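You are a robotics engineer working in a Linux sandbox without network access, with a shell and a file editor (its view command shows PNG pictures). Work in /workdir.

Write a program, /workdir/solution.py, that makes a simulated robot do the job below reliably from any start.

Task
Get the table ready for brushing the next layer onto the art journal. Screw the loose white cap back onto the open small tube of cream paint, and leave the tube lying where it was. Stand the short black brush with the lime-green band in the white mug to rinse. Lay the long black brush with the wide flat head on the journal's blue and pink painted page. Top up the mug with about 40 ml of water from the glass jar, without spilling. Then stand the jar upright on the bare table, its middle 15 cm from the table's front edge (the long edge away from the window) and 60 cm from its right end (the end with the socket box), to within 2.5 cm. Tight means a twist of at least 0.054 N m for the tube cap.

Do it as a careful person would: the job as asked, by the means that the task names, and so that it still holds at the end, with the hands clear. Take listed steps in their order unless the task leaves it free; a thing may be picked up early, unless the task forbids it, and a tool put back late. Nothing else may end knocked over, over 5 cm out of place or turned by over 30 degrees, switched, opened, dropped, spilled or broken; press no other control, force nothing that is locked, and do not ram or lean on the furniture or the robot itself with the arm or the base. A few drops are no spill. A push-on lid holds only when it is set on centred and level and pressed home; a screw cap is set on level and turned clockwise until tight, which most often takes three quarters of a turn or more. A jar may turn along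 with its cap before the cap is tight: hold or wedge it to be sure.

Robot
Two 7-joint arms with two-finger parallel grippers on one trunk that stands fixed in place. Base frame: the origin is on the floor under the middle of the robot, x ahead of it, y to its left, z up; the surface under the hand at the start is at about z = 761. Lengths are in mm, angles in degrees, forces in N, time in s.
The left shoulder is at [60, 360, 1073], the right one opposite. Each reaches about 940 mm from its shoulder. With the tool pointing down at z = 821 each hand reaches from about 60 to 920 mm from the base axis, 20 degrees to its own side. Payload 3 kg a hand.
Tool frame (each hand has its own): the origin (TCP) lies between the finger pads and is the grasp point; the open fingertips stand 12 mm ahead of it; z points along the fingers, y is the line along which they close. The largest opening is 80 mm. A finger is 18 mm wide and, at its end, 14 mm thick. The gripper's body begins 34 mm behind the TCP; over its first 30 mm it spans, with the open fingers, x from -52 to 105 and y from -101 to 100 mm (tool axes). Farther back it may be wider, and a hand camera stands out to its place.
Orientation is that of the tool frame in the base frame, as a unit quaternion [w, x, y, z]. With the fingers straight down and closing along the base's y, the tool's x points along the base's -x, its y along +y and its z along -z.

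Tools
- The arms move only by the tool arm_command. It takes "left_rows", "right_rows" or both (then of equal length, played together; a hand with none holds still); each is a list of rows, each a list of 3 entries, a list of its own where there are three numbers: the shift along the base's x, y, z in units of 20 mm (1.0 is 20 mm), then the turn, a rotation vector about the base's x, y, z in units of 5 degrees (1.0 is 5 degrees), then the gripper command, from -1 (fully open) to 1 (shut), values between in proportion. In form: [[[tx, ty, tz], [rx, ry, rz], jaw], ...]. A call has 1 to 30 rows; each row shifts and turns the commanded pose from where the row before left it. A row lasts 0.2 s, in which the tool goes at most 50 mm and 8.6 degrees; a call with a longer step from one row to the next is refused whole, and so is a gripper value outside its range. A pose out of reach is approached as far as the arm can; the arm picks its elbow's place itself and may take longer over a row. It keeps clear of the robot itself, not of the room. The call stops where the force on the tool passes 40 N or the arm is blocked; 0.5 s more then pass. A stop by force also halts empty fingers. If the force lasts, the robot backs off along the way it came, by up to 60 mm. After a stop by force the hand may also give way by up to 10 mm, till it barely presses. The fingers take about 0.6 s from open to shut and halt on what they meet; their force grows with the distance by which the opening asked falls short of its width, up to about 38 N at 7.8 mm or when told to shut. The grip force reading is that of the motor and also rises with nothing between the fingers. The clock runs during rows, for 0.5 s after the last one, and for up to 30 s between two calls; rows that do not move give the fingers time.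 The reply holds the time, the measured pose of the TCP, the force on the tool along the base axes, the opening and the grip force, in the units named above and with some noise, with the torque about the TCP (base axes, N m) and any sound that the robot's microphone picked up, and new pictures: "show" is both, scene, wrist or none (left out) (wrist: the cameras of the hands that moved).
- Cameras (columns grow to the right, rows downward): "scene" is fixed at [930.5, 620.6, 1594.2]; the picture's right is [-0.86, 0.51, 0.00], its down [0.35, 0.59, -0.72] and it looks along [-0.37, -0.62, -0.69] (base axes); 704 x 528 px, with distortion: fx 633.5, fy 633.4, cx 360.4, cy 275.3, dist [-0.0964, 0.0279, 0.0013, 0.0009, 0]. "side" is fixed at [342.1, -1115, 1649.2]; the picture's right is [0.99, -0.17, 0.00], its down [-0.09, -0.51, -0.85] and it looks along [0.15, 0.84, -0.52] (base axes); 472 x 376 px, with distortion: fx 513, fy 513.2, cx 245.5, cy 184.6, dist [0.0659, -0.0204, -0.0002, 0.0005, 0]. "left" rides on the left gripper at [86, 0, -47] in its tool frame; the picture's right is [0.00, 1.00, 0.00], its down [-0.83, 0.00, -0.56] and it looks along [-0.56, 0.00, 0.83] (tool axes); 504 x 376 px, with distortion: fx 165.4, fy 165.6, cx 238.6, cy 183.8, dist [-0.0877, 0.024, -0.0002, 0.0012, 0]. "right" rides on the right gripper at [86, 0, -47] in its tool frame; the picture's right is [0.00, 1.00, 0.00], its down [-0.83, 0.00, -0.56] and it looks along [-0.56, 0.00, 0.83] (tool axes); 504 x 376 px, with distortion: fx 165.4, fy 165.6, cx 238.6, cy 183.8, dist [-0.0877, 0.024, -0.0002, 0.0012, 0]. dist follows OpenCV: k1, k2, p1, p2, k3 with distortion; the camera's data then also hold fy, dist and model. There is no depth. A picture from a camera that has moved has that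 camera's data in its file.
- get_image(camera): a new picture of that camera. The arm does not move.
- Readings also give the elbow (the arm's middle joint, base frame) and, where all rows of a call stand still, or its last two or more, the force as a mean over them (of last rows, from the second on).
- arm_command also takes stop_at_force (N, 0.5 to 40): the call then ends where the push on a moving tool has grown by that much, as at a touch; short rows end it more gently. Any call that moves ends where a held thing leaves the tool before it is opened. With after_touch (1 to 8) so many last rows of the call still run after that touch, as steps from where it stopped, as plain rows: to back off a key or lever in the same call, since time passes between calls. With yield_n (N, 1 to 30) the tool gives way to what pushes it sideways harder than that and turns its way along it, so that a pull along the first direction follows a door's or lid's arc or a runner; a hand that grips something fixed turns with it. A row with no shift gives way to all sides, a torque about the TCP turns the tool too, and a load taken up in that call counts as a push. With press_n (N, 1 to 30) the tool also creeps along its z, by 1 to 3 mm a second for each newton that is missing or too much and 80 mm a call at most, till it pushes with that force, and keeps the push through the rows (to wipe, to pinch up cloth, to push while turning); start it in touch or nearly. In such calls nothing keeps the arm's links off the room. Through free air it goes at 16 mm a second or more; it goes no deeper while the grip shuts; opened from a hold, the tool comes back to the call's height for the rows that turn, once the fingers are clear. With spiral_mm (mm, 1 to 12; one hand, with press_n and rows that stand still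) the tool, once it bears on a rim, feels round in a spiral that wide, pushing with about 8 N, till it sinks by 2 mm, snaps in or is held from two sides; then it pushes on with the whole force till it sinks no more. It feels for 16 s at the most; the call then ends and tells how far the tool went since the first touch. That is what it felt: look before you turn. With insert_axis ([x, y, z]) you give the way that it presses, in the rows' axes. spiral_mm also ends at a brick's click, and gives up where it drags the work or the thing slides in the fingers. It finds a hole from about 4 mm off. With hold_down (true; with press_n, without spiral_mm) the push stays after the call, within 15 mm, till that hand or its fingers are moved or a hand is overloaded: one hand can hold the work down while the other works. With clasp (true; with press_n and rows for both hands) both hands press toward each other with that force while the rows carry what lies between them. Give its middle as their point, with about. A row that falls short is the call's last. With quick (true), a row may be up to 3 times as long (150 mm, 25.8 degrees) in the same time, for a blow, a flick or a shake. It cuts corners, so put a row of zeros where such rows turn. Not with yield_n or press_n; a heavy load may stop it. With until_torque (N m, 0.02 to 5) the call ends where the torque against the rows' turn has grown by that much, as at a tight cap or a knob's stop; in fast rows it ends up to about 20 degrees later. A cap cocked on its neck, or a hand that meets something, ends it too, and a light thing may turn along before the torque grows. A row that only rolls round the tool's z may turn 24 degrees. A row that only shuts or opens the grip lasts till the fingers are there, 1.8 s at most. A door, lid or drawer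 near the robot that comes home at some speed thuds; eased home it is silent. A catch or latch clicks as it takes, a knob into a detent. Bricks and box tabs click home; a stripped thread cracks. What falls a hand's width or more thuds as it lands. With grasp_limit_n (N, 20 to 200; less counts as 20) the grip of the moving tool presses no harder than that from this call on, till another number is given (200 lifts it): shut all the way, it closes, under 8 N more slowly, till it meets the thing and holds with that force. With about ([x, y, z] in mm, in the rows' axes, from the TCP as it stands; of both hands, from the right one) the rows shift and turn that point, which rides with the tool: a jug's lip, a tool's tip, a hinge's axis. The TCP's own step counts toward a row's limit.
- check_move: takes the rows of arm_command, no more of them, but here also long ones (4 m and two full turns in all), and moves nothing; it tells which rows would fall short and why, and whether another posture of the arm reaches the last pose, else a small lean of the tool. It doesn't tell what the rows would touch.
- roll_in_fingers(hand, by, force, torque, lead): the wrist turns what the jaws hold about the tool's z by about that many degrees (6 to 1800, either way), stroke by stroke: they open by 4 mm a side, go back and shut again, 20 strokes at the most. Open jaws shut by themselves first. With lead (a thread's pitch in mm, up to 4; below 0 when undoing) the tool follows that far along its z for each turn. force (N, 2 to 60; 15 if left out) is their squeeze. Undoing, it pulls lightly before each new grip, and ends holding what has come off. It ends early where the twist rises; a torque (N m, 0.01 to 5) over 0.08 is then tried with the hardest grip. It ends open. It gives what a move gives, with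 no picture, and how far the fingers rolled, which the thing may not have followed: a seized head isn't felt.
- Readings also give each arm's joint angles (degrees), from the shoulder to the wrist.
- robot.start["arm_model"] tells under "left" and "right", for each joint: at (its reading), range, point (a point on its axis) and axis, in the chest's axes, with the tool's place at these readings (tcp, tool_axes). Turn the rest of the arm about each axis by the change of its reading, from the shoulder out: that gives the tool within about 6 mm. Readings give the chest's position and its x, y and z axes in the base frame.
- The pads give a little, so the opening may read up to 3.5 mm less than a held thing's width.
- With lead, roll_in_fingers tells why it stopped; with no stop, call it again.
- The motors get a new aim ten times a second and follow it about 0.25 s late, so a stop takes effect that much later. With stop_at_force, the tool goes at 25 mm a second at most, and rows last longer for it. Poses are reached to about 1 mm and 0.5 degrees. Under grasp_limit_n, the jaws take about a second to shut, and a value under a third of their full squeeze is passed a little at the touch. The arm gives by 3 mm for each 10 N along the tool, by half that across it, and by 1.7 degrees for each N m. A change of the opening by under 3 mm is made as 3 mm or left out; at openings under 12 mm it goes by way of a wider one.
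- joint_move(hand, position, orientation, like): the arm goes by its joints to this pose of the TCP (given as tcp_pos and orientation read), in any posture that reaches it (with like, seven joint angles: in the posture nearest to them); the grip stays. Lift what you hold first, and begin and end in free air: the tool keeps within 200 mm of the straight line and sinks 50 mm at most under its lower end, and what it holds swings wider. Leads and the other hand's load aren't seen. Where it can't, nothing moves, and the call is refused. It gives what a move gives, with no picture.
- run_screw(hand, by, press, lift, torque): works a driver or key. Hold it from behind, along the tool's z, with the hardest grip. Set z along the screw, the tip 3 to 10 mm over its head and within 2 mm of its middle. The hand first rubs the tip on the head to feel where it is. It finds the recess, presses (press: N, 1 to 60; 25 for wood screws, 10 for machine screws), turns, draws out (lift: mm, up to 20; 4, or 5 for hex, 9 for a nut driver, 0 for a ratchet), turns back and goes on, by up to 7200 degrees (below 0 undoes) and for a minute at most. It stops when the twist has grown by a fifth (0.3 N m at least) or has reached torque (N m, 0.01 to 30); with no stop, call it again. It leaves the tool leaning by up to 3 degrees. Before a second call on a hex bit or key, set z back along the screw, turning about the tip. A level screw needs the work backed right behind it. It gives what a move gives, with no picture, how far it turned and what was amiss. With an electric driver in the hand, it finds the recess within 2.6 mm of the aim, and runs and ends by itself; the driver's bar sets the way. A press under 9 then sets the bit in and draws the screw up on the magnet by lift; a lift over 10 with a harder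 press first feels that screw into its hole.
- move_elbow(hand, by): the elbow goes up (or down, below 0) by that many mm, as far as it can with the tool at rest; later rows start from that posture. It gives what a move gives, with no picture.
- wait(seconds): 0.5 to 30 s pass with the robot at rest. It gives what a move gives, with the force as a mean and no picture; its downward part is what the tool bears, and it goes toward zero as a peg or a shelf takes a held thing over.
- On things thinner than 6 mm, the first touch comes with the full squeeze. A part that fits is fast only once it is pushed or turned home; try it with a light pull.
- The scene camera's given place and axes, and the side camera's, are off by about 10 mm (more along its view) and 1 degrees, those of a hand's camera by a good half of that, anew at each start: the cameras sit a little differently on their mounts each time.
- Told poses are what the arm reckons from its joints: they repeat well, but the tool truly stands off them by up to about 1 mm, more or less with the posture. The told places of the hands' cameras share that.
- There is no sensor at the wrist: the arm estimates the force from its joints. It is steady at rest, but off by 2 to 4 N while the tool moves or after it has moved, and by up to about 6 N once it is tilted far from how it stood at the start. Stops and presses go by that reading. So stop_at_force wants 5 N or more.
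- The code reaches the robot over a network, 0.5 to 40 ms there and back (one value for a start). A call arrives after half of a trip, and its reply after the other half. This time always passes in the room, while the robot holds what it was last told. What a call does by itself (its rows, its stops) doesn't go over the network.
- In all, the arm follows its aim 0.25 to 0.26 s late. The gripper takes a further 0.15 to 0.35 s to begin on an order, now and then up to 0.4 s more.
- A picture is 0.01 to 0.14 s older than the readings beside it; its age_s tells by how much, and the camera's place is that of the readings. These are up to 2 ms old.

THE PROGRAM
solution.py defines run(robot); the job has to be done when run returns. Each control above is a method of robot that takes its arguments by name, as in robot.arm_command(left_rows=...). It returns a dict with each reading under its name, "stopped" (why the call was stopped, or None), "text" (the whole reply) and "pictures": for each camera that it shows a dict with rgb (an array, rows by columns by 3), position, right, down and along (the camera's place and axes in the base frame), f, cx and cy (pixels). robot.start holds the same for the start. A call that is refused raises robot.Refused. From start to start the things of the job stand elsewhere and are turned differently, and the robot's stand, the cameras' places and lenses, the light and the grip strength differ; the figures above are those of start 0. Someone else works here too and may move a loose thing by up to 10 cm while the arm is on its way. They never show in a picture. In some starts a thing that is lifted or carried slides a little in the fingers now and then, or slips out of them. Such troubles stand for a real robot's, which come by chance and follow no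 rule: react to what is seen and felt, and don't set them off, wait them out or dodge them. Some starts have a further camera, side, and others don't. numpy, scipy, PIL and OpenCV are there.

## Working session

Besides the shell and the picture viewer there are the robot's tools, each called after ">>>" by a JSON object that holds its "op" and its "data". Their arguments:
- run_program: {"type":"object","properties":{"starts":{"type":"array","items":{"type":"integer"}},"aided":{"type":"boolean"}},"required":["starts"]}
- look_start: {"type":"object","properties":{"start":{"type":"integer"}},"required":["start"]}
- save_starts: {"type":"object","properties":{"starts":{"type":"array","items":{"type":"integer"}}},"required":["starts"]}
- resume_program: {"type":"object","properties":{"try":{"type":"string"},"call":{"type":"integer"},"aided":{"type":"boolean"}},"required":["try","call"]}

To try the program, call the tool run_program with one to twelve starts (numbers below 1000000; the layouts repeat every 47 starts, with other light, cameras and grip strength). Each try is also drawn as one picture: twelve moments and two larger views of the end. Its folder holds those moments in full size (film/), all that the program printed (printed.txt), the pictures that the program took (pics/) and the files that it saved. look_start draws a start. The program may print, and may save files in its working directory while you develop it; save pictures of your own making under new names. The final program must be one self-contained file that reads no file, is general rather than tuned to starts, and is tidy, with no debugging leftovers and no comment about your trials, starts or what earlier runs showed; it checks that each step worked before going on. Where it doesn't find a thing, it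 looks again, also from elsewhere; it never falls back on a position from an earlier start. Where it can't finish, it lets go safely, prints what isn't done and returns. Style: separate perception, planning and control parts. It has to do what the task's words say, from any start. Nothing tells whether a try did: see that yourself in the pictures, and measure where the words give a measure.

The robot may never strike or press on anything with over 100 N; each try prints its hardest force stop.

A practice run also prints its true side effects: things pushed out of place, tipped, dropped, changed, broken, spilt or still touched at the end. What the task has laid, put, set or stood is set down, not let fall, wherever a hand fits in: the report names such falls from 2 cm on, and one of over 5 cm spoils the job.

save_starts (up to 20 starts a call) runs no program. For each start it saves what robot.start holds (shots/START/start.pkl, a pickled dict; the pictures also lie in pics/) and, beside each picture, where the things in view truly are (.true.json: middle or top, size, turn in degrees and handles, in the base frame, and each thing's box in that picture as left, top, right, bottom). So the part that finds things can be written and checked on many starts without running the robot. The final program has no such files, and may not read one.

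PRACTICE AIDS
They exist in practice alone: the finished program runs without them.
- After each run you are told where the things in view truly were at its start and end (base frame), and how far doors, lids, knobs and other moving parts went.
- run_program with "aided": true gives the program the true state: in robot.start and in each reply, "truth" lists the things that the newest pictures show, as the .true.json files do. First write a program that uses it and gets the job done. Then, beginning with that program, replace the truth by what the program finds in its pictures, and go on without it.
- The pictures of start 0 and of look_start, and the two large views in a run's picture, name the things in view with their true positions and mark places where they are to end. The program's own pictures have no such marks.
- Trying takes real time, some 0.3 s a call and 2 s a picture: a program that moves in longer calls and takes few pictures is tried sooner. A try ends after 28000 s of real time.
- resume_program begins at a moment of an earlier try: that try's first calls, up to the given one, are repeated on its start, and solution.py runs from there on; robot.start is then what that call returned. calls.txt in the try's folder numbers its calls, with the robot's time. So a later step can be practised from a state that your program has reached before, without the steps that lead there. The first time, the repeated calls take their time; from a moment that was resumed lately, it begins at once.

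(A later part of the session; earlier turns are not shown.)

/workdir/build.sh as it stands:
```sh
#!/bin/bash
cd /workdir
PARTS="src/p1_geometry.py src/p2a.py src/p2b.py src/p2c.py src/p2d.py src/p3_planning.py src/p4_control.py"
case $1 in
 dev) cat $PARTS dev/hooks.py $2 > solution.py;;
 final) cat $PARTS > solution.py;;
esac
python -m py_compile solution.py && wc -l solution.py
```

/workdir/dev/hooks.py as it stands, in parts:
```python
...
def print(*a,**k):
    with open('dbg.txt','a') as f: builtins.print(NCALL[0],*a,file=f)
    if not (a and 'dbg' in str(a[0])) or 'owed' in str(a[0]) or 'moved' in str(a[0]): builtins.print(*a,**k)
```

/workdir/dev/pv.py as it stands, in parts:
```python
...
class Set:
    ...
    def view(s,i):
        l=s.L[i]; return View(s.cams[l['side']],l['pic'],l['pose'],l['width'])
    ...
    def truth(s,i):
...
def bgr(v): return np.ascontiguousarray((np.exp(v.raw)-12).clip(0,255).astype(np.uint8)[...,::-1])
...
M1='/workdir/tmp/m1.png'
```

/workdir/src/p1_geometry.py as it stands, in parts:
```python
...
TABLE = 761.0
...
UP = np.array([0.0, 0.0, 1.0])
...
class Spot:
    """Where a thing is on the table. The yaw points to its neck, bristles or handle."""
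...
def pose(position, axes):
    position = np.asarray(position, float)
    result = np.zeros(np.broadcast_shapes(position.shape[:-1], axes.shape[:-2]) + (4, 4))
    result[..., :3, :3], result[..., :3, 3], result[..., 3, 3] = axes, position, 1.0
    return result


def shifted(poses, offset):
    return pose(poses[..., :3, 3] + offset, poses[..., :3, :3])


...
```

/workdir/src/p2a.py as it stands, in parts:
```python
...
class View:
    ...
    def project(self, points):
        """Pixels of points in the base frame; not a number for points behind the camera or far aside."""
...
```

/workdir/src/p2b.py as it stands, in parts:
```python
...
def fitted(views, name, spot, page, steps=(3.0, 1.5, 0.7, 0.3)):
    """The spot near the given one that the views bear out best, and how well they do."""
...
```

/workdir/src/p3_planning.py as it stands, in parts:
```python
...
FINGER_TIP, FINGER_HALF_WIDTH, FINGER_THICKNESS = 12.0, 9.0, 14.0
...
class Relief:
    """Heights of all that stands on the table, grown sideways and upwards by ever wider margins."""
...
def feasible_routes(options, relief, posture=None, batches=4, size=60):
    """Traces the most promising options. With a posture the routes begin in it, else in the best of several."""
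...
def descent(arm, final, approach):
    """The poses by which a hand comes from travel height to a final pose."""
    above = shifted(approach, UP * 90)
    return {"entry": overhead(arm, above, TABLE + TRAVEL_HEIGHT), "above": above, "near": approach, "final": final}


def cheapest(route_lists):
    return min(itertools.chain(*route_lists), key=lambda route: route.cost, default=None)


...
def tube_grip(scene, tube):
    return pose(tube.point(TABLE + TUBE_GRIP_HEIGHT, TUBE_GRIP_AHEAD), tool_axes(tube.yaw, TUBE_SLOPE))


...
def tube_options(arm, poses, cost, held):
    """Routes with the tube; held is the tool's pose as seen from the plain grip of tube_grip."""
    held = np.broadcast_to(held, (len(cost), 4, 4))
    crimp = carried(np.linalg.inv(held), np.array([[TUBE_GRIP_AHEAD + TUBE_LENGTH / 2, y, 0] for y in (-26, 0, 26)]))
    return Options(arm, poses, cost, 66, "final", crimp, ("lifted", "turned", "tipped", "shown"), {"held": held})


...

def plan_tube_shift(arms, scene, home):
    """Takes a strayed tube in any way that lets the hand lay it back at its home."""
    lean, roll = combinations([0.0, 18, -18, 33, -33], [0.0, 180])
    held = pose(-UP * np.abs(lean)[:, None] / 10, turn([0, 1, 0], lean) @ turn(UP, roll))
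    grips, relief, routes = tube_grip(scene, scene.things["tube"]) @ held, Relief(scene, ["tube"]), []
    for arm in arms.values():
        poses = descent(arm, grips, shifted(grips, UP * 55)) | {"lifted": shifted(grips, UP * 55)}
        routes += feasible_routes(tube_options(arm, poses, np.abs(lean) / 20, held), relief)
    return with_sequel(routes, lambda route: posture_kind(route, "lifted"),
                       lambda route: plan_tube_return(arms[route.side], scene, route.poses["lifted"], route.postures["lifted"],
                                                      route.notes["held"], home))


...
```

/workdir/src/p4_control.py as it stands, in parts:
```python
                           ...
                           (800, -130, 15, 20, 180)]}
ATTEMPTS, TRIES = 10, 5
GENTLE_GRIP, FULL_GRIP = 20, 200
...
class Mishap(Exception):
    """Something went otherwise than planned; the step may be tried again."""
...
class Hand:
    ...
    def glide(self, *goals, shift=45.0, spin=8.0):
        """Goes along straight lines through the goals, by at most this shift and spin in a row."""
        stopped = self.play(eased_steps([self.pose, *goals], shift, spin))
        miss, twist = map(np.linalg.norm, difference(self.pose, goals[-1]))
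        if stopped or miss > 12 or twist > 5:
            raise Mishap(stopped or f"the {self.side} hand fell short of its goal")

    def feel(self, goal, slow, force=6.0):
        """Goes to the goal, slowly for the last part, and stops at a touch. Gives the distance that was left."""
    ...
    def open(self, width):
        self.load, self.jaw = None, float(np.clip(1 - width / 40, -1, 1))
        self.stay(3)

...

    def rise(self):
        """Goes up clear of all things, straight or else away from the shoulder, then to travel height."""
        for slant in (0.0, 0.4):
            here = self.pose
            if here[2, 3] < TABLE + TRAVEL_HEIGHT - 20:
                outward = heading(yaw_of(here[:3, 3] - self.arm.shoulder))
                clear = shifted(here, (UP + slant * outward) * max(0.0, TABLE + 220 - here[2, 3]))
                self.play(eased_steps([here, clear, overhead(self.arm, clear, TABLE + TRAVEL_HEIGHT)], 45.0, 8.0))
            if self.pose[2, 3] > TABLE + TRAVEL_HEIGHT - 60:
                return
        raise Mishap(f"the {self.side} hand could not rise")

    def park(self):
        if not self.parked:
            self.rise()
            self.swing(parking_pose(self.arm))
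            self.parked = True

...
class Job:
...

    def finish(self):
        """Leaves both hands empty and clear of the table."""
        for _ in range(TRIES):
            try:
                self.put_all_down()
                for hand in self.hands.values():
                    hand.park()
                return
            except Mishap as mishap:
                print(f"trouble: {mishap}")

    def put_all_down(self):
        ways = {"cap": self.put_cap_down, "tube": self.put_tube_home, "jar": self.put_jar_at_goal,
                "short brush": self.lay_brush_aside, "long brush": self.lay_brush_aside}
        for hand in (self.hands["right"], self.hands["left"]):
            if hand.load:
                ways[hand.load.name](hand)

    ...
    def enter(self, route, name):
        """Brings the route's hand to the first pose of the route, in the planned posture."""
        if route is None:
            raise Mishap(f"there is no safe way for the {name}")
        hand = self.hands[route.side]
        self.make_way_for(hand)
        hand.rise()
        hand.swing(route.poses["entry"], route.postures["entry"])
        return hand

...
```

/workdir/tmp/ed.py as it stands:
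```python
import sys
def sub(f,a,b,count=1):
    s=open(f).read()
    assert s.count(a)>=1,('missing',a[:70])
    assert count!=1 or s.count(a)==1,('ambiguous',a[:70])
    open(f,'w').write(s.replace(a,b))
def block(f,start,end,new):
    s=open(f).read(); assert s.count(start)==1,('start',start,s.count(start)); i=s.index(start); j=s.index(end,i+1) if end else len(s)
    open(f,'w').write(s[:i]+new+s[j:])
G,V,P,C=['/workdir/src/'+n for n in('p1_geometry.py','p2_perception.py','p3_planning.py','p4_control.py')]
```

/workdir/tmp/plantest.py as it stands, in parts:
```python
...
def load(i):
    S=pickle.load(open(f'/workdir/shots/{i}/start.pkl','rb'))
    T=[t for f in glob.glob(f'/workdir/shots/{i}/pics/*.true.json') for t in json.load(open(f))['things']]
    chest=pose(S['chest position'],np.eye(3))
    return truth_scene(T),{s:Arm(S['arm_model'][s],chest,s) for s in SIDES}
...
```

```bash
cd /workdir && python - <<'E'
import sys; sys.path.insert(0,'tmp')
from ed import *
sub(P,'''def plan_tube_shift(arms, scene, home):''','''def plan_tube_laying(arm, scene, held, home):
    """Brings the held tube down to its home from travel height."""
    finals = (tube_grip(scene, home) @ held)[None]
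    options = tube_options(arm, descent(arm, finals, shifted(finals, UP * 55)), np.zeros(1), held)
    return cheapest([feasible_routes(options, Relief(scene, ["tube"]))])


def plan_tube_shift(arms, scene, home):''')
sub(C,'''        if route is None:
            raise Mishap("there is no safe way to lay the tube down")
        hand.glide(*(route.poses[stage] for stage in ("tipped", "turned", "near")), shift=20.0, spin=5.0)
''','''        if route is None:
            route = plan_tube_laying(hand.arm, self.scene, hand.load.held, self.tube_home)
            self.enter(route, "tube")
        hand.glide(*(route.poses[stage] for stage in ("tipped", "turned", "above", "near") if stage in route.poses),
                   shift=20.0, spin=5.0)
''')
sub(C,"ATTEMPTS, TRIES = 10, 5","ATTEMPTS, TRIES = 16, 5")
block(C,"    def finish(self):","    def put_all_down(self):",'''    def finish(self):
        """Leaves both hands empty and clear of the table."""
        for remaining in range(TRIES, -1, -1):
            try:
                if remaining > 1:
                    self.put_all_down()
                for hand in self.hands.values():
                    if hand.load:
                        hand.let_go()
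                    hand.park()
                return
            except Mishap as mishap:
                print(f"trouble: {mishap}")

''')
sub(C,'''    def rise(self):''','''    def let_go(self):
        """Lowers what is held till it rests on something, and opens."""
        self.feel(shifted(self.pose, UP * (TABLE + FINGER_TIP - self.pose[2, 3])), slow=10)
        self.open(80)

    def rise(self):''')
E
cat src/p2d.py; grep -n "moved\|trouble" runs/031_start5/dbg.txt; tail -12 runs/031_start11/calls.txt
```

```text
def find_neck(views, guess):
    """The tip of the upright tube's neck, where a dot of paint lies in a white ring."""
    def score(tips, _=None):
        dot, white = (np.array([view.colours(tips[:, None] + ring(radius, 0, 12)) @ YELLOW for view in views]) for radius in (1.5, 4.3))
        return np.nan_to_num(np.tanh(dot - white)).mean((0, 2))

    across = np.arange(-12, 12.1, 1.5)
    tips = guess + points_at(across, across, np.arange(-21, 12.1, 1.5))
    tip = climb(score, tips[score(tips).argmax()], [1, 1, 1], (0.8, 0.4, 0.2))
    return tip if score(tip[None])[0] > 0.45 else None


def standing_frames(mug, stances):
    """Frames of the short brush in the mug, given the side on which it leans on the rim and the place of its tip."""
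    rim = mug.point(TABLE + MUG_HEIGHT) + heading(stances[:, 0]) * (MUG_BORE - 4)
    tip = mug.point(TABLE + MUG_FLOOR + 3) + heading(stances[:, 0]) * stances[:, 1:2] + heading(stances[:, 0] + 90) * stances[:, 2:]
    down = unit(tip - rim)
    level = unit(np.cross(UP, down))
    return pose(tip - down * BRUSH_LENGTH["short brush"] / 2, np.stack([down, level, np.cross(down, level)], -1))


def find_standing_brush(views, mug, least_score):
    """The tip and the end of the short brush as it leans in the mug, if it is there."""
    def score(stances, spread):
        return evidence(views, lambda eye, gap: lime_band_cues(eye, gap, -30, 0.0), standing_frames(mug, stances), spread)[0]

    stances = np.stack(combinations(np.arange(0.0, 360, 6), np.arange(-38, 1, 9.5), np.arange(-27, 28, 9)), -1)
    stances = stances[np.hypot(stances[:, 1], stances[:, 2]) < MUG_BORE + 2]
    fits = np.array([climb(score, stances[i], [2, 2, 2], (1.5, 0.7)) for i in np.argsort(-score(stances, 3.0))[:6]])
    scores = score(fits, 0.0)
    ends = carried(standing_frames(mug, fits)[scores.argmax()], np.outer([0.5, -0.5], X_AXIS) * BRUSH_LENGTH["short brush"])
    return ends if scores.max() > least_score else None


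def find_held_jar(view, held):
    """The tool's pose in the frame of the jar, which may have slid between the pads, from the bright rings of its neck."""
    def frames(slides):
        return view.tool @ shifted(np.linalg.inv(held), slides)

    def score(slides, spread):
        return evidence([view], glass_ring_cues, frames(slides), spread)[0]

    slides = points_at(np.arange(-24, 24.1, 1.5), 0, np.arange(-12, 12.1, 1.5))
    best = climb(score, slides[score(slides, 1.0).argmax()], [1, 0.5, 1], (1.0, 0.5, 0.25))
    return np.linalg.inv(frames(best[None])[0]) @ view.tool if score(best[None], 0.0)[0] > 0.25 else held


def water_level(view, spot):
    """How high the water stands in the jar, seen from above; None if its outline is not clear.

    The jar's rings tell how far off it is. The water is a green disc with a dark edge.
    """
    def rings(shifts, spread):
        return evidence([view], glass_ring_cues, pose(spot.point(TABLE) + shifts, np.eye(3)), spread)[0]

    def outline(shifts, _=None):
        inner, edge, beside, outer = (view.colours(base + shifts[:, None] + ring(WATER_RADIUS + offset, 0, 72))
                                      for offset in (-1.2, -0.45, 0.45, 1.5))
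        green_within, green_without = (np.tanh(4 * colours @ GREEN + 1.2) for colours in (inner, outer))
        return np.nan_to_num(np.tanh(5 * (edge - beside) @ DARK).clip(0) + (green_within - green_without) / 2).mean(1)

    base = spot.point(TABLE) + climb(rings, np.zeros(3), [1, 1, 1], (1.0, 0.5, 0.25, 0.12))
    across = np.arange(-1.5, 1.6, 0.5)
    shifts = points_at(across, across, np.arange(25, 88.1, 1))
    best = climb(outline, shifts[outline(shifts).argmax()], [0.5, 0.5, 1], (0.4, 0.2, 0.1))
    return float(best[2]) if outline(best[None])[0] > 0.5 else None


class Sight:
    """Keeps the scene up to date from the pictures that the hands take."""
    WORK_AREA = Grid(290, 1080, -560, 560, 2.0)

    def __init__(self, scene):
        self.scene = scene
        self.cameras = {side: Camera() for side in SIDES}

    def view(self, side, picture, tool, opening):
        return View(self.cameras[side], picture, tool, opening)

    def take_in(self, views):
        """Reads the whole table from the views of a survey; gives the names of what it could not find."""
        scene, things = self.scene, {}
        if scene.clutter is None:
            calibrate(views)
            balance_colours(views)
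        scene.standing_brush = None
        for name, looks in LOOKS.items():
            if name == "cap" and scene.capped or name == "short brush" and scene.standing_brush is not None:
                continue
            page = things.get("page")
            things[name], score = best_fit(views, name, spots_on_table(views, name, self.WORK_AREA, page, 8), page)
            print("  dbg found", name, np.round([things[name].x, things[name].y, things[name].yaw], 1), round(score, 2))
            if score < looks.least_score:
                return [name]
            if name == "mug":
                things[name] = replace(things[name], yaw=handle_direction(views, things[name]))
                scene.standing_brush = find_standing_brush(views, things[name], 0.35)
        scene.jar_goal = scene.jar_goal or find_jar_goal(views, things["page"])
        if scene.jar_goal is None:
            return ["the table's edges"]
        scene.things = things
        scene.clutter = find_clutter(views, scene)
        return []

    def follow(self, name, views):
        """Updates a thing from ever newer views, and the tall things near it; tells whether the thing is still to be seen."""
        for other in {"mug", "jar"} & set(self.scene.things) - {name}:
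            self.relocate(other, views[-1], 0.45)
        found = self.relocate(name, views[-1], LOOKS[name].least_score)
        if found == "in place":
            spot, score = fitted(views, name, self.scene.things[name], self.scene.things["page"])
            if score > LOOKS[name].least_score:
                self.put(name, spot)
        return found != "lost"

    def relocate(self, name, view, least_score):
        """Checks a thing against one view, and looks round for it where its known place fits less than well."""
        known, page = self.scene.things[name], self.scene.things["page"]
        if share_seen([view], name, known, page) < 0.5:
            return "hidden"
        score = fitted([view], name, known, page)[1]
        if score < least_score + 0.1:
            spot, better = best_fit([view], name, spots_nearby([view], name, known, page), page)
            if better > max(score + 0.15, least_score) and share_seen([view], name, spot, page) > 0.6:
                print("  dbg moved", name, known, spot, round(score, 2), round(better, 2))
                self.put(name, spot)
                return "moved"
        return "in place" if score > 0.6 * least_score else "lost"

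    def put(self, name, spot):
        scene, known = self.scene, self.scene.things[name]
        if LOOKS[name].round or name == "page":
            spot = replace(spot, yaw=known.yaw + (name == "page") * wrap(2 * (spot.yaw - known.yaw)) / 2)
        if name == "mug" and scene.standing_brush is not None:
            scene.standing_brush = scene.standing_brush + spot.point(0.0) - known.point(0.0)
        scene.things[name] = spot
10:78 trouble: the tube slipped out of the fingers
18:156   dbg moved tube Spot(x=458.5783073766283, y=170.25994623196638, yaw=-51.902888509299856) Spot(x=569.0528048601408, y=113.55690036706186, yaw=94.02091242340865) 0.56 0.72
19:156 trouble: there is no safe way for the tube
28:225 trouble: the cap slipped out of the fingers
38:303 trouble: the tube slipped out of the fingers
47:371 trouble: the cap slipped out of the fingers
57:449 trouble: the tube slipped out of the fingers
73:582 trouble: the short brush slipped out of the fingers
83:643 trouble: the short brush slipped out of the fingers
95:722 trouble: the short brush slipped out of the fingers
107:812 trouble: the short brush slipped out of the fingers
85 147.1 s get_image
86 149.4 s arm_command
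87 150.4 s wait
88 150.4 s get_image
89 152.1 s arm_command
90 155.0 s arm_command
91 156.5 s arm_command
92 194.0 s roll_in_fingers
93 195.5 s arm_command
94 196.2 s arm_command
95 197.3 s arm_command
96 199.5 s joint_move
```

```bash
cd /workdir && sed -n 8,22p runs/031_start5/dbg.txt; cat dev/pv.py | head -70; grep -n "LOOKS" -A8 src/p2b.py | head -60
```

```text
77   SOUND 77 heard: thud
77   STOP 77 arm_command stopped in row 27 (left hand): the held thing left the tool; the commanded pose is now the measured one
78 trouble: the tube slipped out of the fingers
129   dbg found page [667.9 123.1   1.4] 0.68
129   dbg found mug [930.   38.7   0. ] 0.75
129   dbg found jar [843.7 -71.2   0. ] 0.48
129   dbg found tube [457.9 170.6 -51.7] 0.76
129   dbg found cap [ 396.5 -190.5    0. ] 0.82
129   dbg found long brush [ 744.7 -223.7  152.7] 0.73
129   dbg found short brush [644.4  29.7   1.2] 0.81
156   dbg moved tube Spot(x=458.5783073766283, y=170.25994623196638, yaw=-51.902888509299856) Spot(x=569.0528048601408, y=113.55690036706186, yaw=94.02091242340865) 0.56 0.72
156 trouble: there is no safe way for the tube
207   dbg found page [667.9 123.1   1.5] 0.68
207   dbg found mug [930.   38.7   0. ] 0.75
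207   dbg found jar [844.  -71.1   0. ] 0.48
import sys,pickle,os,time,glob,warnings
os.environ['OMP_NUM_THREADS']='1'; os.environ['OPENBLAS_NUM_THREADS']='1'
sys.path.insert(0,'/workdir/tmp')
from lg import looks,calls,rundir,index,sheet
from mont import mont
__name__='pv'; sys.modules.setdefault('pv',sys.modules.get('pv'))
for f in ['p1_geometry.py']+sorted(os.path.basename(x) for x in glob.glob('/workdir/src/p2?.py')):
    exec(compile(open('/workdir/src/'+f).read(),f,'exec'))
exec(compile(open('/workdir/src/p3_planning.py').read(),'p3','exec')); exec(open('/workdir/dev/truthscene.py').read())
np.set_printoptions(linewidth=220,suppress=True,precision=2)
RUNS=['15_5','17_11','17_16','17_30','23_47','23_49','23_54','23_56','23_60','23_66']
class Set:
    def __init__(s,run,fresh=False):
        s.run=run; s.L=looks(run); s.cams={'left':Camera(),'right':Camera()}
        f=f'/workdir/tmp/cal_{run}.pkl'
        if os.path.exists(f) and not fresh:
            d=pickle.load(open(f,'rb')); s.table=d['table']
            for k in s.cams: s.cams[k].mount,s.cams[k].cast=d[k]
        else:
            V=[s.view(i) for i in range(11)]; calibrate(V); balance_colours(V); s.table=761
            pickle.dump({'table':s.table}|{k:(c.mount,c.cast) for k,c in s.cams.items()},open(f,'wb'))
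        s.log=calls(run)
    def view(s,i):
        l=s.L[i]; return View(s.cams[l['side']],l['pic'],l['pose'],l['width'])
    def survey(s): return [s.view(i) for i in range(11)]
    def truth(s,i):
        T={}
        for c,n,k,r in s.log:
            if c>s.L[i]['call']: break
            for t in r.get('truth') or []:
                n=t['name']
                if n=='tube cap' and not(33<max(t['size'])<40 and min(t['size'])>17 and sorted(t['size'])[1]>33): continue
                T[n]=t
        return T
    def spots(s,i=10): return spots_from_truth(list(s.truth(i).values()))
    def where(s,*names): return [i for i,l in enumerate(s.L) if all(n in l['where'] for n in names)]
def show(x): return np.ascontiguousarray(np.nan_to_num(np.exp(x[...,:3])-12).clip(0,255).astype(np.uint8)[...,::-1])
def bgr(v): return np.ascontiguousarray((np.exp(v.raw)-12).clip(0,255).astype(np.uint8)[...,::-1])
def top(x): return np.ascontiguousarray(x[::-1,::-1])
def heat(x,lo,hi): return cv2.applyColorMap((np.nan_to_num((x-lo)/(hi-lo)).clip(0,1)*255).astype(np.uint8),cv2.COLORMAP_TURBO)
def crop(v,points,size=200,margin=1.25,draw=()):
    uv=v.project(np.asarray(points,float).reshape(-1,3)); uv=uv[np.isfinite(uv[:,0])]
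    if not len(uv): return np.zeros((size,size,3),np.uint8)
    c=(uv.max(0)+uv.min(0))/2; h=min(260,max(8,np.ptp(uv,axis=0).max()/2*margin)); k=size/2/h
    M=np.array([[k,0,size/2-k*c[0]],[0,k,size/2-k*c[1]]]); im=cv2.warpAffine(bgr(v),M,(size,size),flags=cv2.INTER_CUBIC)
    for pts,col in draw:
        for p in v.project(np.asarray(pts,float).reshape(-1,3)):
            if np.isfinite(p[0]) and abs(p).max()<2000: cv2.circle(im,tuple(np.rint((M@[*p,1])).astype(int).tolist()),1,col,-1)
    return im
M1='/workdir/tmp/m1.png'
139:LOOKS = {"page": Looks(page_cues, 0.3, BLUE, PAGE_HEIGHT, PAGE_LENGTH, 22, 16, aside=63),
140-         "mug": Looks(mug_cues, 0.35, DARK, MUG_HEIGHT, 76, 76, 5),
141-         "jar": Looks(jar_cues, 0.3, DARK, 20, 68, 68, 14),
142-         "tube": Looks(tube_cues, 0.52, PALE, 12, 118, 39, 10, -5),
143-         "cap": Looks(cap_cues, 0.55, PALE, 15, 34, 34, 10),
144-         "long brush": Looks(long_brush_cues, 0.44, DARK, 6, 168, 9, 6, -31),
145-         "short brush": Looks(short_brush_cues, 0.44, DARK, 4.5, 112, 7, 6, -14)}
146-
147-
--
236:    looks = LOOKS[name]
237-
238-    def score(places, spread):
239-        return evidence(views, looks.cues, resting_frames(name, places, page), spread)[0]
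240-
241-    best = climb(score, [spot.x, spot.y, spot.yaw], [1, 1, 0 if looks.round else np.degrees(2 / looks.length)], steps)
242-    return Spot(*map(float, best)), float(score(best[None], 0.0)[0])
243-
244-
--
252:    return [spot for floor in floors for spot in likely_spots(views, LOOKS[name], grid, floor, count)]
253-
254-
255-def spots_nearby(views, name, spot, page):
256-    """Where a thing may have been moved to: the best places for it as it lay, and those that a top view suggests."""
257-    places = Grid.around(spot, MOVED_REACH, 6.0).points(spot.yaw).reshape(-1, 3)
258:    scores = evidence(views, LOOKS[name].cues, resting_frames(name, places, None), 4.0)[0]
259:    grid = Grid.around(spot, MOVED_REACH + LOOKS[name].length / 2, 1.5)
260-    return [Spot(*places[i]) for i in np.argsort(-scores)[:4]] + spots_on_table(views, name, grid, page, 4)
261-
262-
263-def share_seen(views, name, spot, page):
264:    return evidence(views, LOOKS[name].cues, resting_frames(name, np.array([[spot.x, spot.y, spot.yaw]]), page))[1][0]
```

```bash
cd /workdir && cat > tmp/t47.py <<'E'
import sys; sys.path.insert(0,'/workdir/dev')
from pv import *
S=Set('31_5')
idx=[i for i,l in enumerate(S.L) if 145<l['call']<=156]
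print(idx,[(S.L[i]['call'],S.L[i]['where'][-2:]) for i in idx])
ims=[]
for i in idx[-3:]:
    v=S.view(i); im=bgr(v).copy()
    for (x,y),c in(((458,170),(0,0,255)),((569,113),(255,0,0))):
        p=v.project(np.array([[x,y,TABLE+12.]]))[0]
        if np.isfinite(p).all(): cv2.circle(im,tuple(p.astype(int).tolist()),3,c,-1)
    ims.append(im)
    print(fitted([v],'tube',Spot(458.5,170.3,-52),Spot(667.9,123.1,1.4)))
print(S.truth(idx[-1])['small cream paint tube'])
cv2.imwrite(M1,np.hstack(ims))
E
python tmp/t47.py; grep -n "def tube_cues" -A16 src/p2b.py
```

```text
[31, 32, 33] [(150, ['fetch', 'close_in']), (153, ['fetch', 'close_in']), (156, ['fetch', 'close_in'])]
(Spot(x=458.1, y=170.3, yaw=-52.0), 0.7539267973039775)
(Spot(x=458.5, y=170.3, yaw=-52.0), 0.7061958540088953)
(Spot(x=457.8, y=169.3, yaw=-53.35956086980195), 0.5613718033226958)
{'name': 'small cream paint tube', 'centre': [457.0, 170.0, 772.0], 'size': [46.0, 35.0, 132.0], 'yaw': 38.0, 'tilt': 81, 'foot_top_z': [743.0, 801.0]}
48:def tube_cues(eye, gap):
49-    along = np.linspace(-61, 46, 14)
50-    centres = along[:, None] * [1, 0, np.tan(np.radians(TUBE_SLOPE))] + UP * 10.5
51-    widths, depths = np.interp(along, [-65, 50], [23, TUBE_RADIUS]), np.interp(along, [-53, 0, 50], [1, 11.5, TUBE_RADIUS])
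52-    stripe = points_at([-25, -10, 5, 20], -10, 0) + np.outer([14, 19, 23, 27], UP)
53-    return [flanks(eye, centres[:7], widths[:7], depths[:7], PALE, gap), flanks(eye, centres[7:], widths[7:], depths[7:], PALE, gap),
54-            border(points_at(-65, np.linspace(-20, 20, 7), 1.5), -X_AXIS, PALE, gap),
55-            Cue(stripe, stripe * [1, -1, 1], TAN, 0.4)]
56-
57-
58-def handle_cue(eye, along, radii, height, gap):
59-    radii = np.interp(along, *radii)
60-    return flanks(eye, points_at(along, 0, height), radii, radii, DARK, gap, 2.0)
61-
62-
63-def lime_band_cues(eye, gap, stop, height=4.5):
64-    """The short brush's handle, from its end up to the stop."""
```

View /workdir/tmp/m1.png

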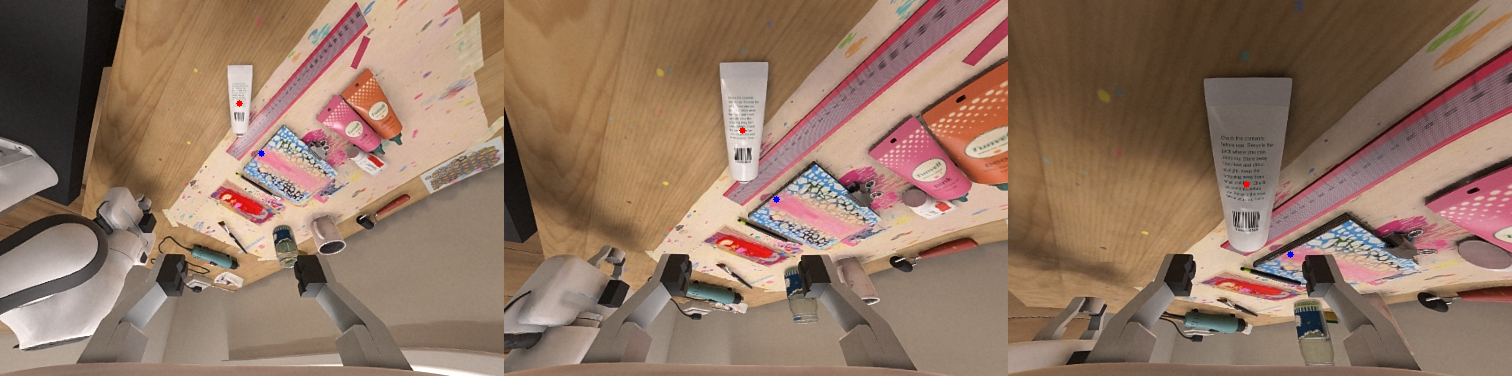

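```bash
cd /workdir && grep -h "dbg moved" runs/*/dbg.txt runs/*/printed.txt | sed -E 's/Spot\(x=([0-9.-]{1,5})[0-9]*, y=([0-9.-]{1,6})[0-9]*, yaw=([0-9.e-]{1,5})[0-9e-]*\)/(\1,\2,\3)/g' | sed -E 's/^[0-9]* +//' | sort | uniq | head -40
```

```text
dbg moved tube (458.5,170.25,-51.9) (569.0,113.55,94.02) 0.56 0.72
```

```bash
cd /workdir && sed -i 's/if better > max(score + 0.15, least_score)/if better > max(score + 0.2, least_score)/' src/p2d.py && ./build.sh dev
```

```text
2234 solution.py
```

>>> {"op": "run_program", "data": {"starts": [11,7,18,19,20,21,22,23,24,25,26,27], "aided": true}}

```text
start 11: the program ran to its end; ended at 725 s after 413 calls; force stops 1, the hardest at 40 N; side effects: none; picture: runs/032_start11/film.png
truly, at the start (base frame, mm): small cream paint tube middle [430.0, 80.0, 772.0], turned -90.0 degrees; lime-banded brush middle [866.0, -156.0, 766.0], turned -175.0 degrees; rinsing mug middle [915.0, -24.0, 810.0], turned -179.0 degrees; wide flat brush middle [624.0, -295.0, 767.0], turned 23.0 degrees; art journal middle [667.0, 22.0, 766.0], turned -89.0 degrees; water jar middle [818.0, -267.0, 825.0], turned 16.0 degrees; table front top [345.0, 0.0, 760.0], turned -90.0 degrees; clip lever middle [670.0, 101.0, 777.0], turned to -1.5 degrees (shut -31.0, open 30.0); large pink paint tube middle [682.0, 187.0, 774.0], turned -82.0 degrees; tube cap middle [743.0, 158.0, 779.0], turned 100.0 degrees; bulldog clip middle [669.0, 110.0, 769.0], turned -89.0 degrees; large peach paint tube middle [686.0, 240.0, 774.0], turned -90.0 degrees; nozzle cap middle [774.0, 201.0, 783.0], turned -82.0 degrees; nozzle cap middle [780.0, 240.0, 783.0], turned -90.0 degrees; painted page middle [667.0, 23.0, 771.0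], turned to -0.0 degrees (shut 0.0, open 180.0); small red paint tube middle [808.0, 170.0, 770.0], turned 100.0 degrees
truly, at the end (base frame, mm): small cream paint tube middle [424.0, 78.0, 772.0], turned -91.0 degrees; lime-banded brush middle [927.0, 16.0, 848.0], turned -116.0 degrees; rinsing mug middle [915.0, -24.0, 810.0], turned -179.0 degrees; wide flat brush middle [671.0, 30.0, 777.0], turned -149.0 degrees; art journal middle [667.0, 22.0, 766.0], turned -89.0 degrees; water jar middle [372.0, -250.0, 824.0], turned -46.0 degrees; table front top [345.0, 0.0, 760.0], turned -90.0 degrees; white canvas board middle [562.0, 530.0, 761.0], turned -87.0 degrees; large white paint tube middle [578.0, 666.0, 773.0], turned -91.0 degrees
truly, parts that move: clip lever turns from -31 (shut) to 30 (open) degrees: -1.5 at the start, -31 to -1.5 on the way, -1.5 at the end; painted page turns from 0 (shut) to 180 (open) degrees: -0 at the start, -0 to -0 on the way, -0 at the end; wooden bristle brush bristles turns from -45 (shut) to 45 (open) degrees: 0 at the start, 0 to 0 on the way, 0 at the end; cream paint dab slides from 0 (shut) to 1 (open) mm: -0 at the start, -0 to -0 on the way, -0 at the end; peach paint dab slides from 0 (shut) to 1 (open) mm: -0 at the start, -0 to -0 on the way, -0 at the end; pink paint dab slides from 0 (shut) to 1 (open) mm: -0 at the start, -0 to -0 on the way, -0 at the end; red paint dab slides from 0 (shut) to 1 (open) mm: -0 at the start, -0 to -0 on the way, -0 at the end; wide flat brush bristles turns from -45 (shut) to 45 (open) degrees: 0.1 at the start, -1.8 to 0.1 on the way, 0.1 at the end
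  STOP 94 roll_in_fingers the twist at the wrist rose to the torque asked for
trouble: joint_move was refused: it found no way there; nothing moved
  STOP 199 arm_command stopped in row 1 (left hand): the force on the tool passed its limit at 40 N (the readings are from after the stop); the commanded pose is now the measured one
  STOP 234 arm_command stopped in row 5 (right hand): the held thing left the tool; the commanded pose is now the measured one
trouble: the long brush slipped out of the fingers
  dbg owed 40.0 208.7 0.0
  dbg owed 2.7 171.4 0.2
all done
cpu 82

start 7: the program ran to its end; ended at 587 s after 327 calls; force stops 0; side effects: none; picture: runs/032_start7/film.png
truly, at the start (base frame, mm): small cream paint tube middle [480.0, 180.0, 772.0], turned -90.0 degrees; lime-banded brush middle [688.0, 29.0, 766.0], turned 1.0 degrees; rinsing mug middle [893.0, -15.0, 810.0], turned 92.0 degrees; wide flat brush middle [899.0, -199.0, 767.0], turned 180.0 degrees; art journal middle [717.0, 122.0, 766.0], turned -89.0 degrees; water jar middle [943.0, -128.0, 825.0], turned -158.0 degrees; table front top [395.0, 100.0, 760.0], turned -90.0 degrees; pink grid ruler middle [574.0, 229.0, 762.0], turned -91.0 degrees; tube cap middle [450.0, 40.0, 769.0], turned -90.0 degrees; cream paint dab middle [639.0, -62.0, 765.0], slid to -0.0 (shut 0.0, open 1.0); peach paint dab middle [665.0, -68.0, 765.0], slid to -0.0 (shut 0.0, open 1.0); clip lever middle [720.0, 201.0, 777.0], turned to -1.5 degrees (shut -31.0, open 30.0); pink paint dab middle [686.0, -71.0, 765.0], slid to -0.0 (shut 0.0, open 1.0); bulldog clip middle [719.0, 210.0, 769.0], turned -89.0 degrees; painted page middle [717.0, 122.0, 771.0], turned to -0.0 degrees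 (shut 0.0, open 180.0); ribbon offcut middle [623.0, 371.0, 762.0], its own corners [[605.0, 388.0, 762.0], [629.0, 349.0, 762.0], [641.0, 354.0, 762.0], [618.0, 393.0, 762.0]], 100% lying open
truly, at the end (base frame, mm): small cream paint tube middle [481.0, 180.0, 772.0], turned -91.0 degrees; lime-banded brush middle [908.0, 12.0, 848.0], turned -90.0 degrees; rinsing mug middle [893.0, -15.0, 810.0], turned 92.0 degrees; wide flat brush middle [721.0, 126.0, 777.0], turned -151.0 degrees; art journal middle [717.0, 121.0, 766.0], turned -89.0 degrees; water jar middle [420.0, -148.0, 824.0], turned -88.0 degrees; table front top [395.0, 100.0, 760.0], turned -90.0 degrees; white canvas board middle [612.0, 630.0, 761.0], turned -87.0 degrees
truly, parts that move: cream paint dab slides from 0 (shut) to 1 (open) mm: -0 at the start, -0 to -0 on the way, -0 at the end; peach paint dab slides from 0 (shut) to 1 (open) mm: -0 at the start, -0 to -0 on the way, -0 at the end; clip lever turns from -31 (shut) to 30 (open) degrees: -1.5 at the start, -31 to -1.5 on the way, -31 at the end; pink paint dab slides from 0 (shut) to 1 (open) mm: -0 at the start, -0 to -0 on the way, -0 at the end; painted page turns from 0 (shut) to 180 (open) degrees: -0 at the start, -0 to -0 on the way, -0 at the end; lime-banded brush bristles turns from -45 (shut) to 45 (open) degrees: 0.1 at the start, -0.1 to 0.1 on the way, 0.1 at the end; red paint dab slides from 0 (shut) to 1 (open) mm: -0 at the start, -0 to -0 on the way, -0 at the end; heat tool switch slides from 0 (shut) to 12 (open) mm: 0 at the start, 0 to 0 on the way, 0 at the end
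  STOP 92 roll_in_fingers the twist at the wrist rose to the torque asked for
  MOVED lime-banded brush [688.0, 29.0, 766.0] 1.0 -> [740.0, 13.0, 766.0] 7.0 call 114 hands [-60.  -9. 140.] [-338. -559.  345.]
trouble: the short brush is no longer where it was
  dbg owed 40.0 176.5 0.0
  dbg owed -5.8 130.7 0.0
all done
cpu 64

start 18: the program ran to its end; ended at 483 s after 271 calls; force stops 0; side effects: none; picture: runs/032_start18/film.png
truly, at the start (base frame, mm): small cream paint tube middle [480.0, 80.0, 772.0], turned -90.0 degrees; lime-banded brush middle [662.0, -235.0, 766.0], turned -10.0 degrees; rinsing mug middle [883.0, -95.0, 810.0], turned -100.0 degrees; wide flat brush middle [876.0, -301.0, 767.0], turned -170.0 degrees; art journal middle [717.0, 22.0, 766.0], turned -89.0 degrees; water jar middle [867.0, -190.0, 825.0], turned -112.0 degrees; table front top [395.0, 0.0, 760.0], turned -90.0 degrees; ribbon offcut middle [623.0, 271.0, 762.0], its own corners [[605.0, 288.0, 762.0], [628.0, 250.0, 762.0], [641.0, 255.0, 762.0], [618.0, 293.0, 762.0]], 100% lying open; large peach paint tube middle [736.0, 240.0, 774.0], turned -90.0 degrees; large pink paint tube middle [732.0, 187.0, 774.0], turned -82.0 degrees; clip lever middle [720.0, 101.0, 777.0], turned to -1.5 degrees (shut -31.0, open 30.0); pink grid ruler middle [574.0, 129.0, 762.0], turned -91.0 degrees; tube cap middle [793.0, 158.0, 779.0], turned 100.0 degrees; bulldog clip middle [719.0, 110.0, 769.0], turned -89.0 degrees; nozzle cap middle [824.0, 201.0, 783.0], turned -82.0 degrees; nozzle cap middle [830.0, 240.0, 783.0], turned -90.0 degrees
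truly, at the end (base frame, mm): small cream paint tube middle [482.0, 78.0, 772.0], turned -90.0 degrees; lime-banded brush middle [868.0, -70.0, 843.0], turned -92.0 degrees; rinsing mug middle [883.0, -95.0, 810.0], turned -100.0 degrees; wide flat brush middle [728.0, 26.0, 777.0], turned -152.0 degrees; art journal middle [717.0, 22.0, 766.0], turned -89.0 degrees; water jar middle [420.0, -246.0, 824.0], turned -39.0 degrees; table front top [395.0, 0.0, 760.0], turned -90.0 degrees; white canvas board middle [612.0, 530.0, 761.0], turned -87.0 degrees
truly, parts that move: clip lever turns from -31 (shut) to 30 (open) degrees: -1.5 at the start, -31 to -1.5 on the way, -31 at the end; painted page turns from 0 (shut) to 180 (open) degrees: -0 at the start, -0 to -0 on the way, -0 at the end; cream paint dab slides from 0 (shut) to 1 (open) mm: -0 at the start, -0 to -0 on the way, -0 at the end; peach paint dab slides from 0 (shut) to 1 (open) mm: -0 at the start, -0 to -0 on the way, -0 at the end; pink paint dab slides from 0 (shut) to 1 (open) mm: -0 at the start, -0 to -0 on the way, -0 at the end; red paint dab slides from 0 (shut) to 1 (open) mm: -0 at the start, -0 to -0 on the way, -0 at the end; lime-banded brush bristles turns from -45 (shut) to 45 (open) degrees: 0.1 at the start, -0.4 to 0.1 on the way, -0.4 at the end; heat tool switch slides from 0 (shut) to 12 (open) mm: 0 at the start, 0 to 0 on the way, 0 at the end
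  STOP 92 roll_in_fingers the twist at the wrist rose to the torque asked for
  dbg owed 40.0 237.6 0.0
  dbg owed -2.4 195.1 0.0
all done
cpu 42

start 19: the program ran to its end; ended at 622 s after 359 calls; force stops 0; side effects: none; picture: runs/032_start19/film.png
truly, at the start (base frame, mm): small cream paint tube middle [430.0, 180.0, 772.0], turned -90.0 degrees; lime-banded brush middle [774.0, -193.0, 766.0], turned 108.0 degrees; rinsing mug middle [843.0, 35.0, 810.0], turned 0.0 degrees; wide flat brush middle [560.0, -164.0, 767.0], turned 22.0 degrees; art journal middle [667.0, 122.0, 766.0], turned -89.0 degrees; water jar middle [918.0, -114.0, 825.0], turned -7.0 degrees; table front top [345.0, 100.0, 760.0], turned -90.0 degrees; clip lever middle [670.0, 201.0, 777.0], turned to -1.5 degrees (shut -31.0, open 30.0); large pink paint tube middle [682.0, 287.0, 774.0], turned -82.0 degrees; bulldog clip middle [669.0, 210.0, 769.0], turned -89.0 degrees; tube cap middle [743.0, 258.0, 779.0], turned 100.0 degrees; large peach paint tube middle [686.0, 340.0, 774.0], turned -90.0 degrees; pink grid ruler middle [524.0, 229.0, 762.0], turned -91.0 degrees; painted page middle [667.0, 122.0, 771.0], turned to -0.0 degrees (shut 0.0, open 180.0); nozzle cap middle [774.0, 300.0, 783.0], turned -82.0 degrees; ribbon offcut middle [573.0, 371.0, 762.0], its own corners [[555.0, 388.0, 762.0], [579.0, 349.0, 762.0], [591.0, 355.0, 762.0], [568.0, 393.0, 762.0]], 100% lying open
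truly, at the end (base frame, mm): small cream paint tube middle [425.0, 178.0, 772.0], turned -92.0 degrees; lime-banded brush middle [831.0, 35.0, 843.0], turned -63.0 degrees; rinsing mug middle [843.0, 35.0, 810.0], turned 0.0 degrees; wide flat brush middle [656.0, 118.0, 777.0], turned 26.0 degrees; art journal middle [667.0, 122.0, 766.0], turned -89.0 degrees; water jar middle [371.0, -149.0, 824.0], turned 71.0 degrees; table front top [345.0, 100.0, 760.0], turned -90.0 degrees; white canvas board middle [562.0, 630.0, 761.0], turned -87.0 degrees; ribbon offcut middle [573.0, 371.0, 762.0], its own corners [[555.0, 388.0, 762.0], [579.0, 349.0, 762.0], [591.0, 355.0, 762.0], [568.0, 393.0, 762.0]], 100% lying open
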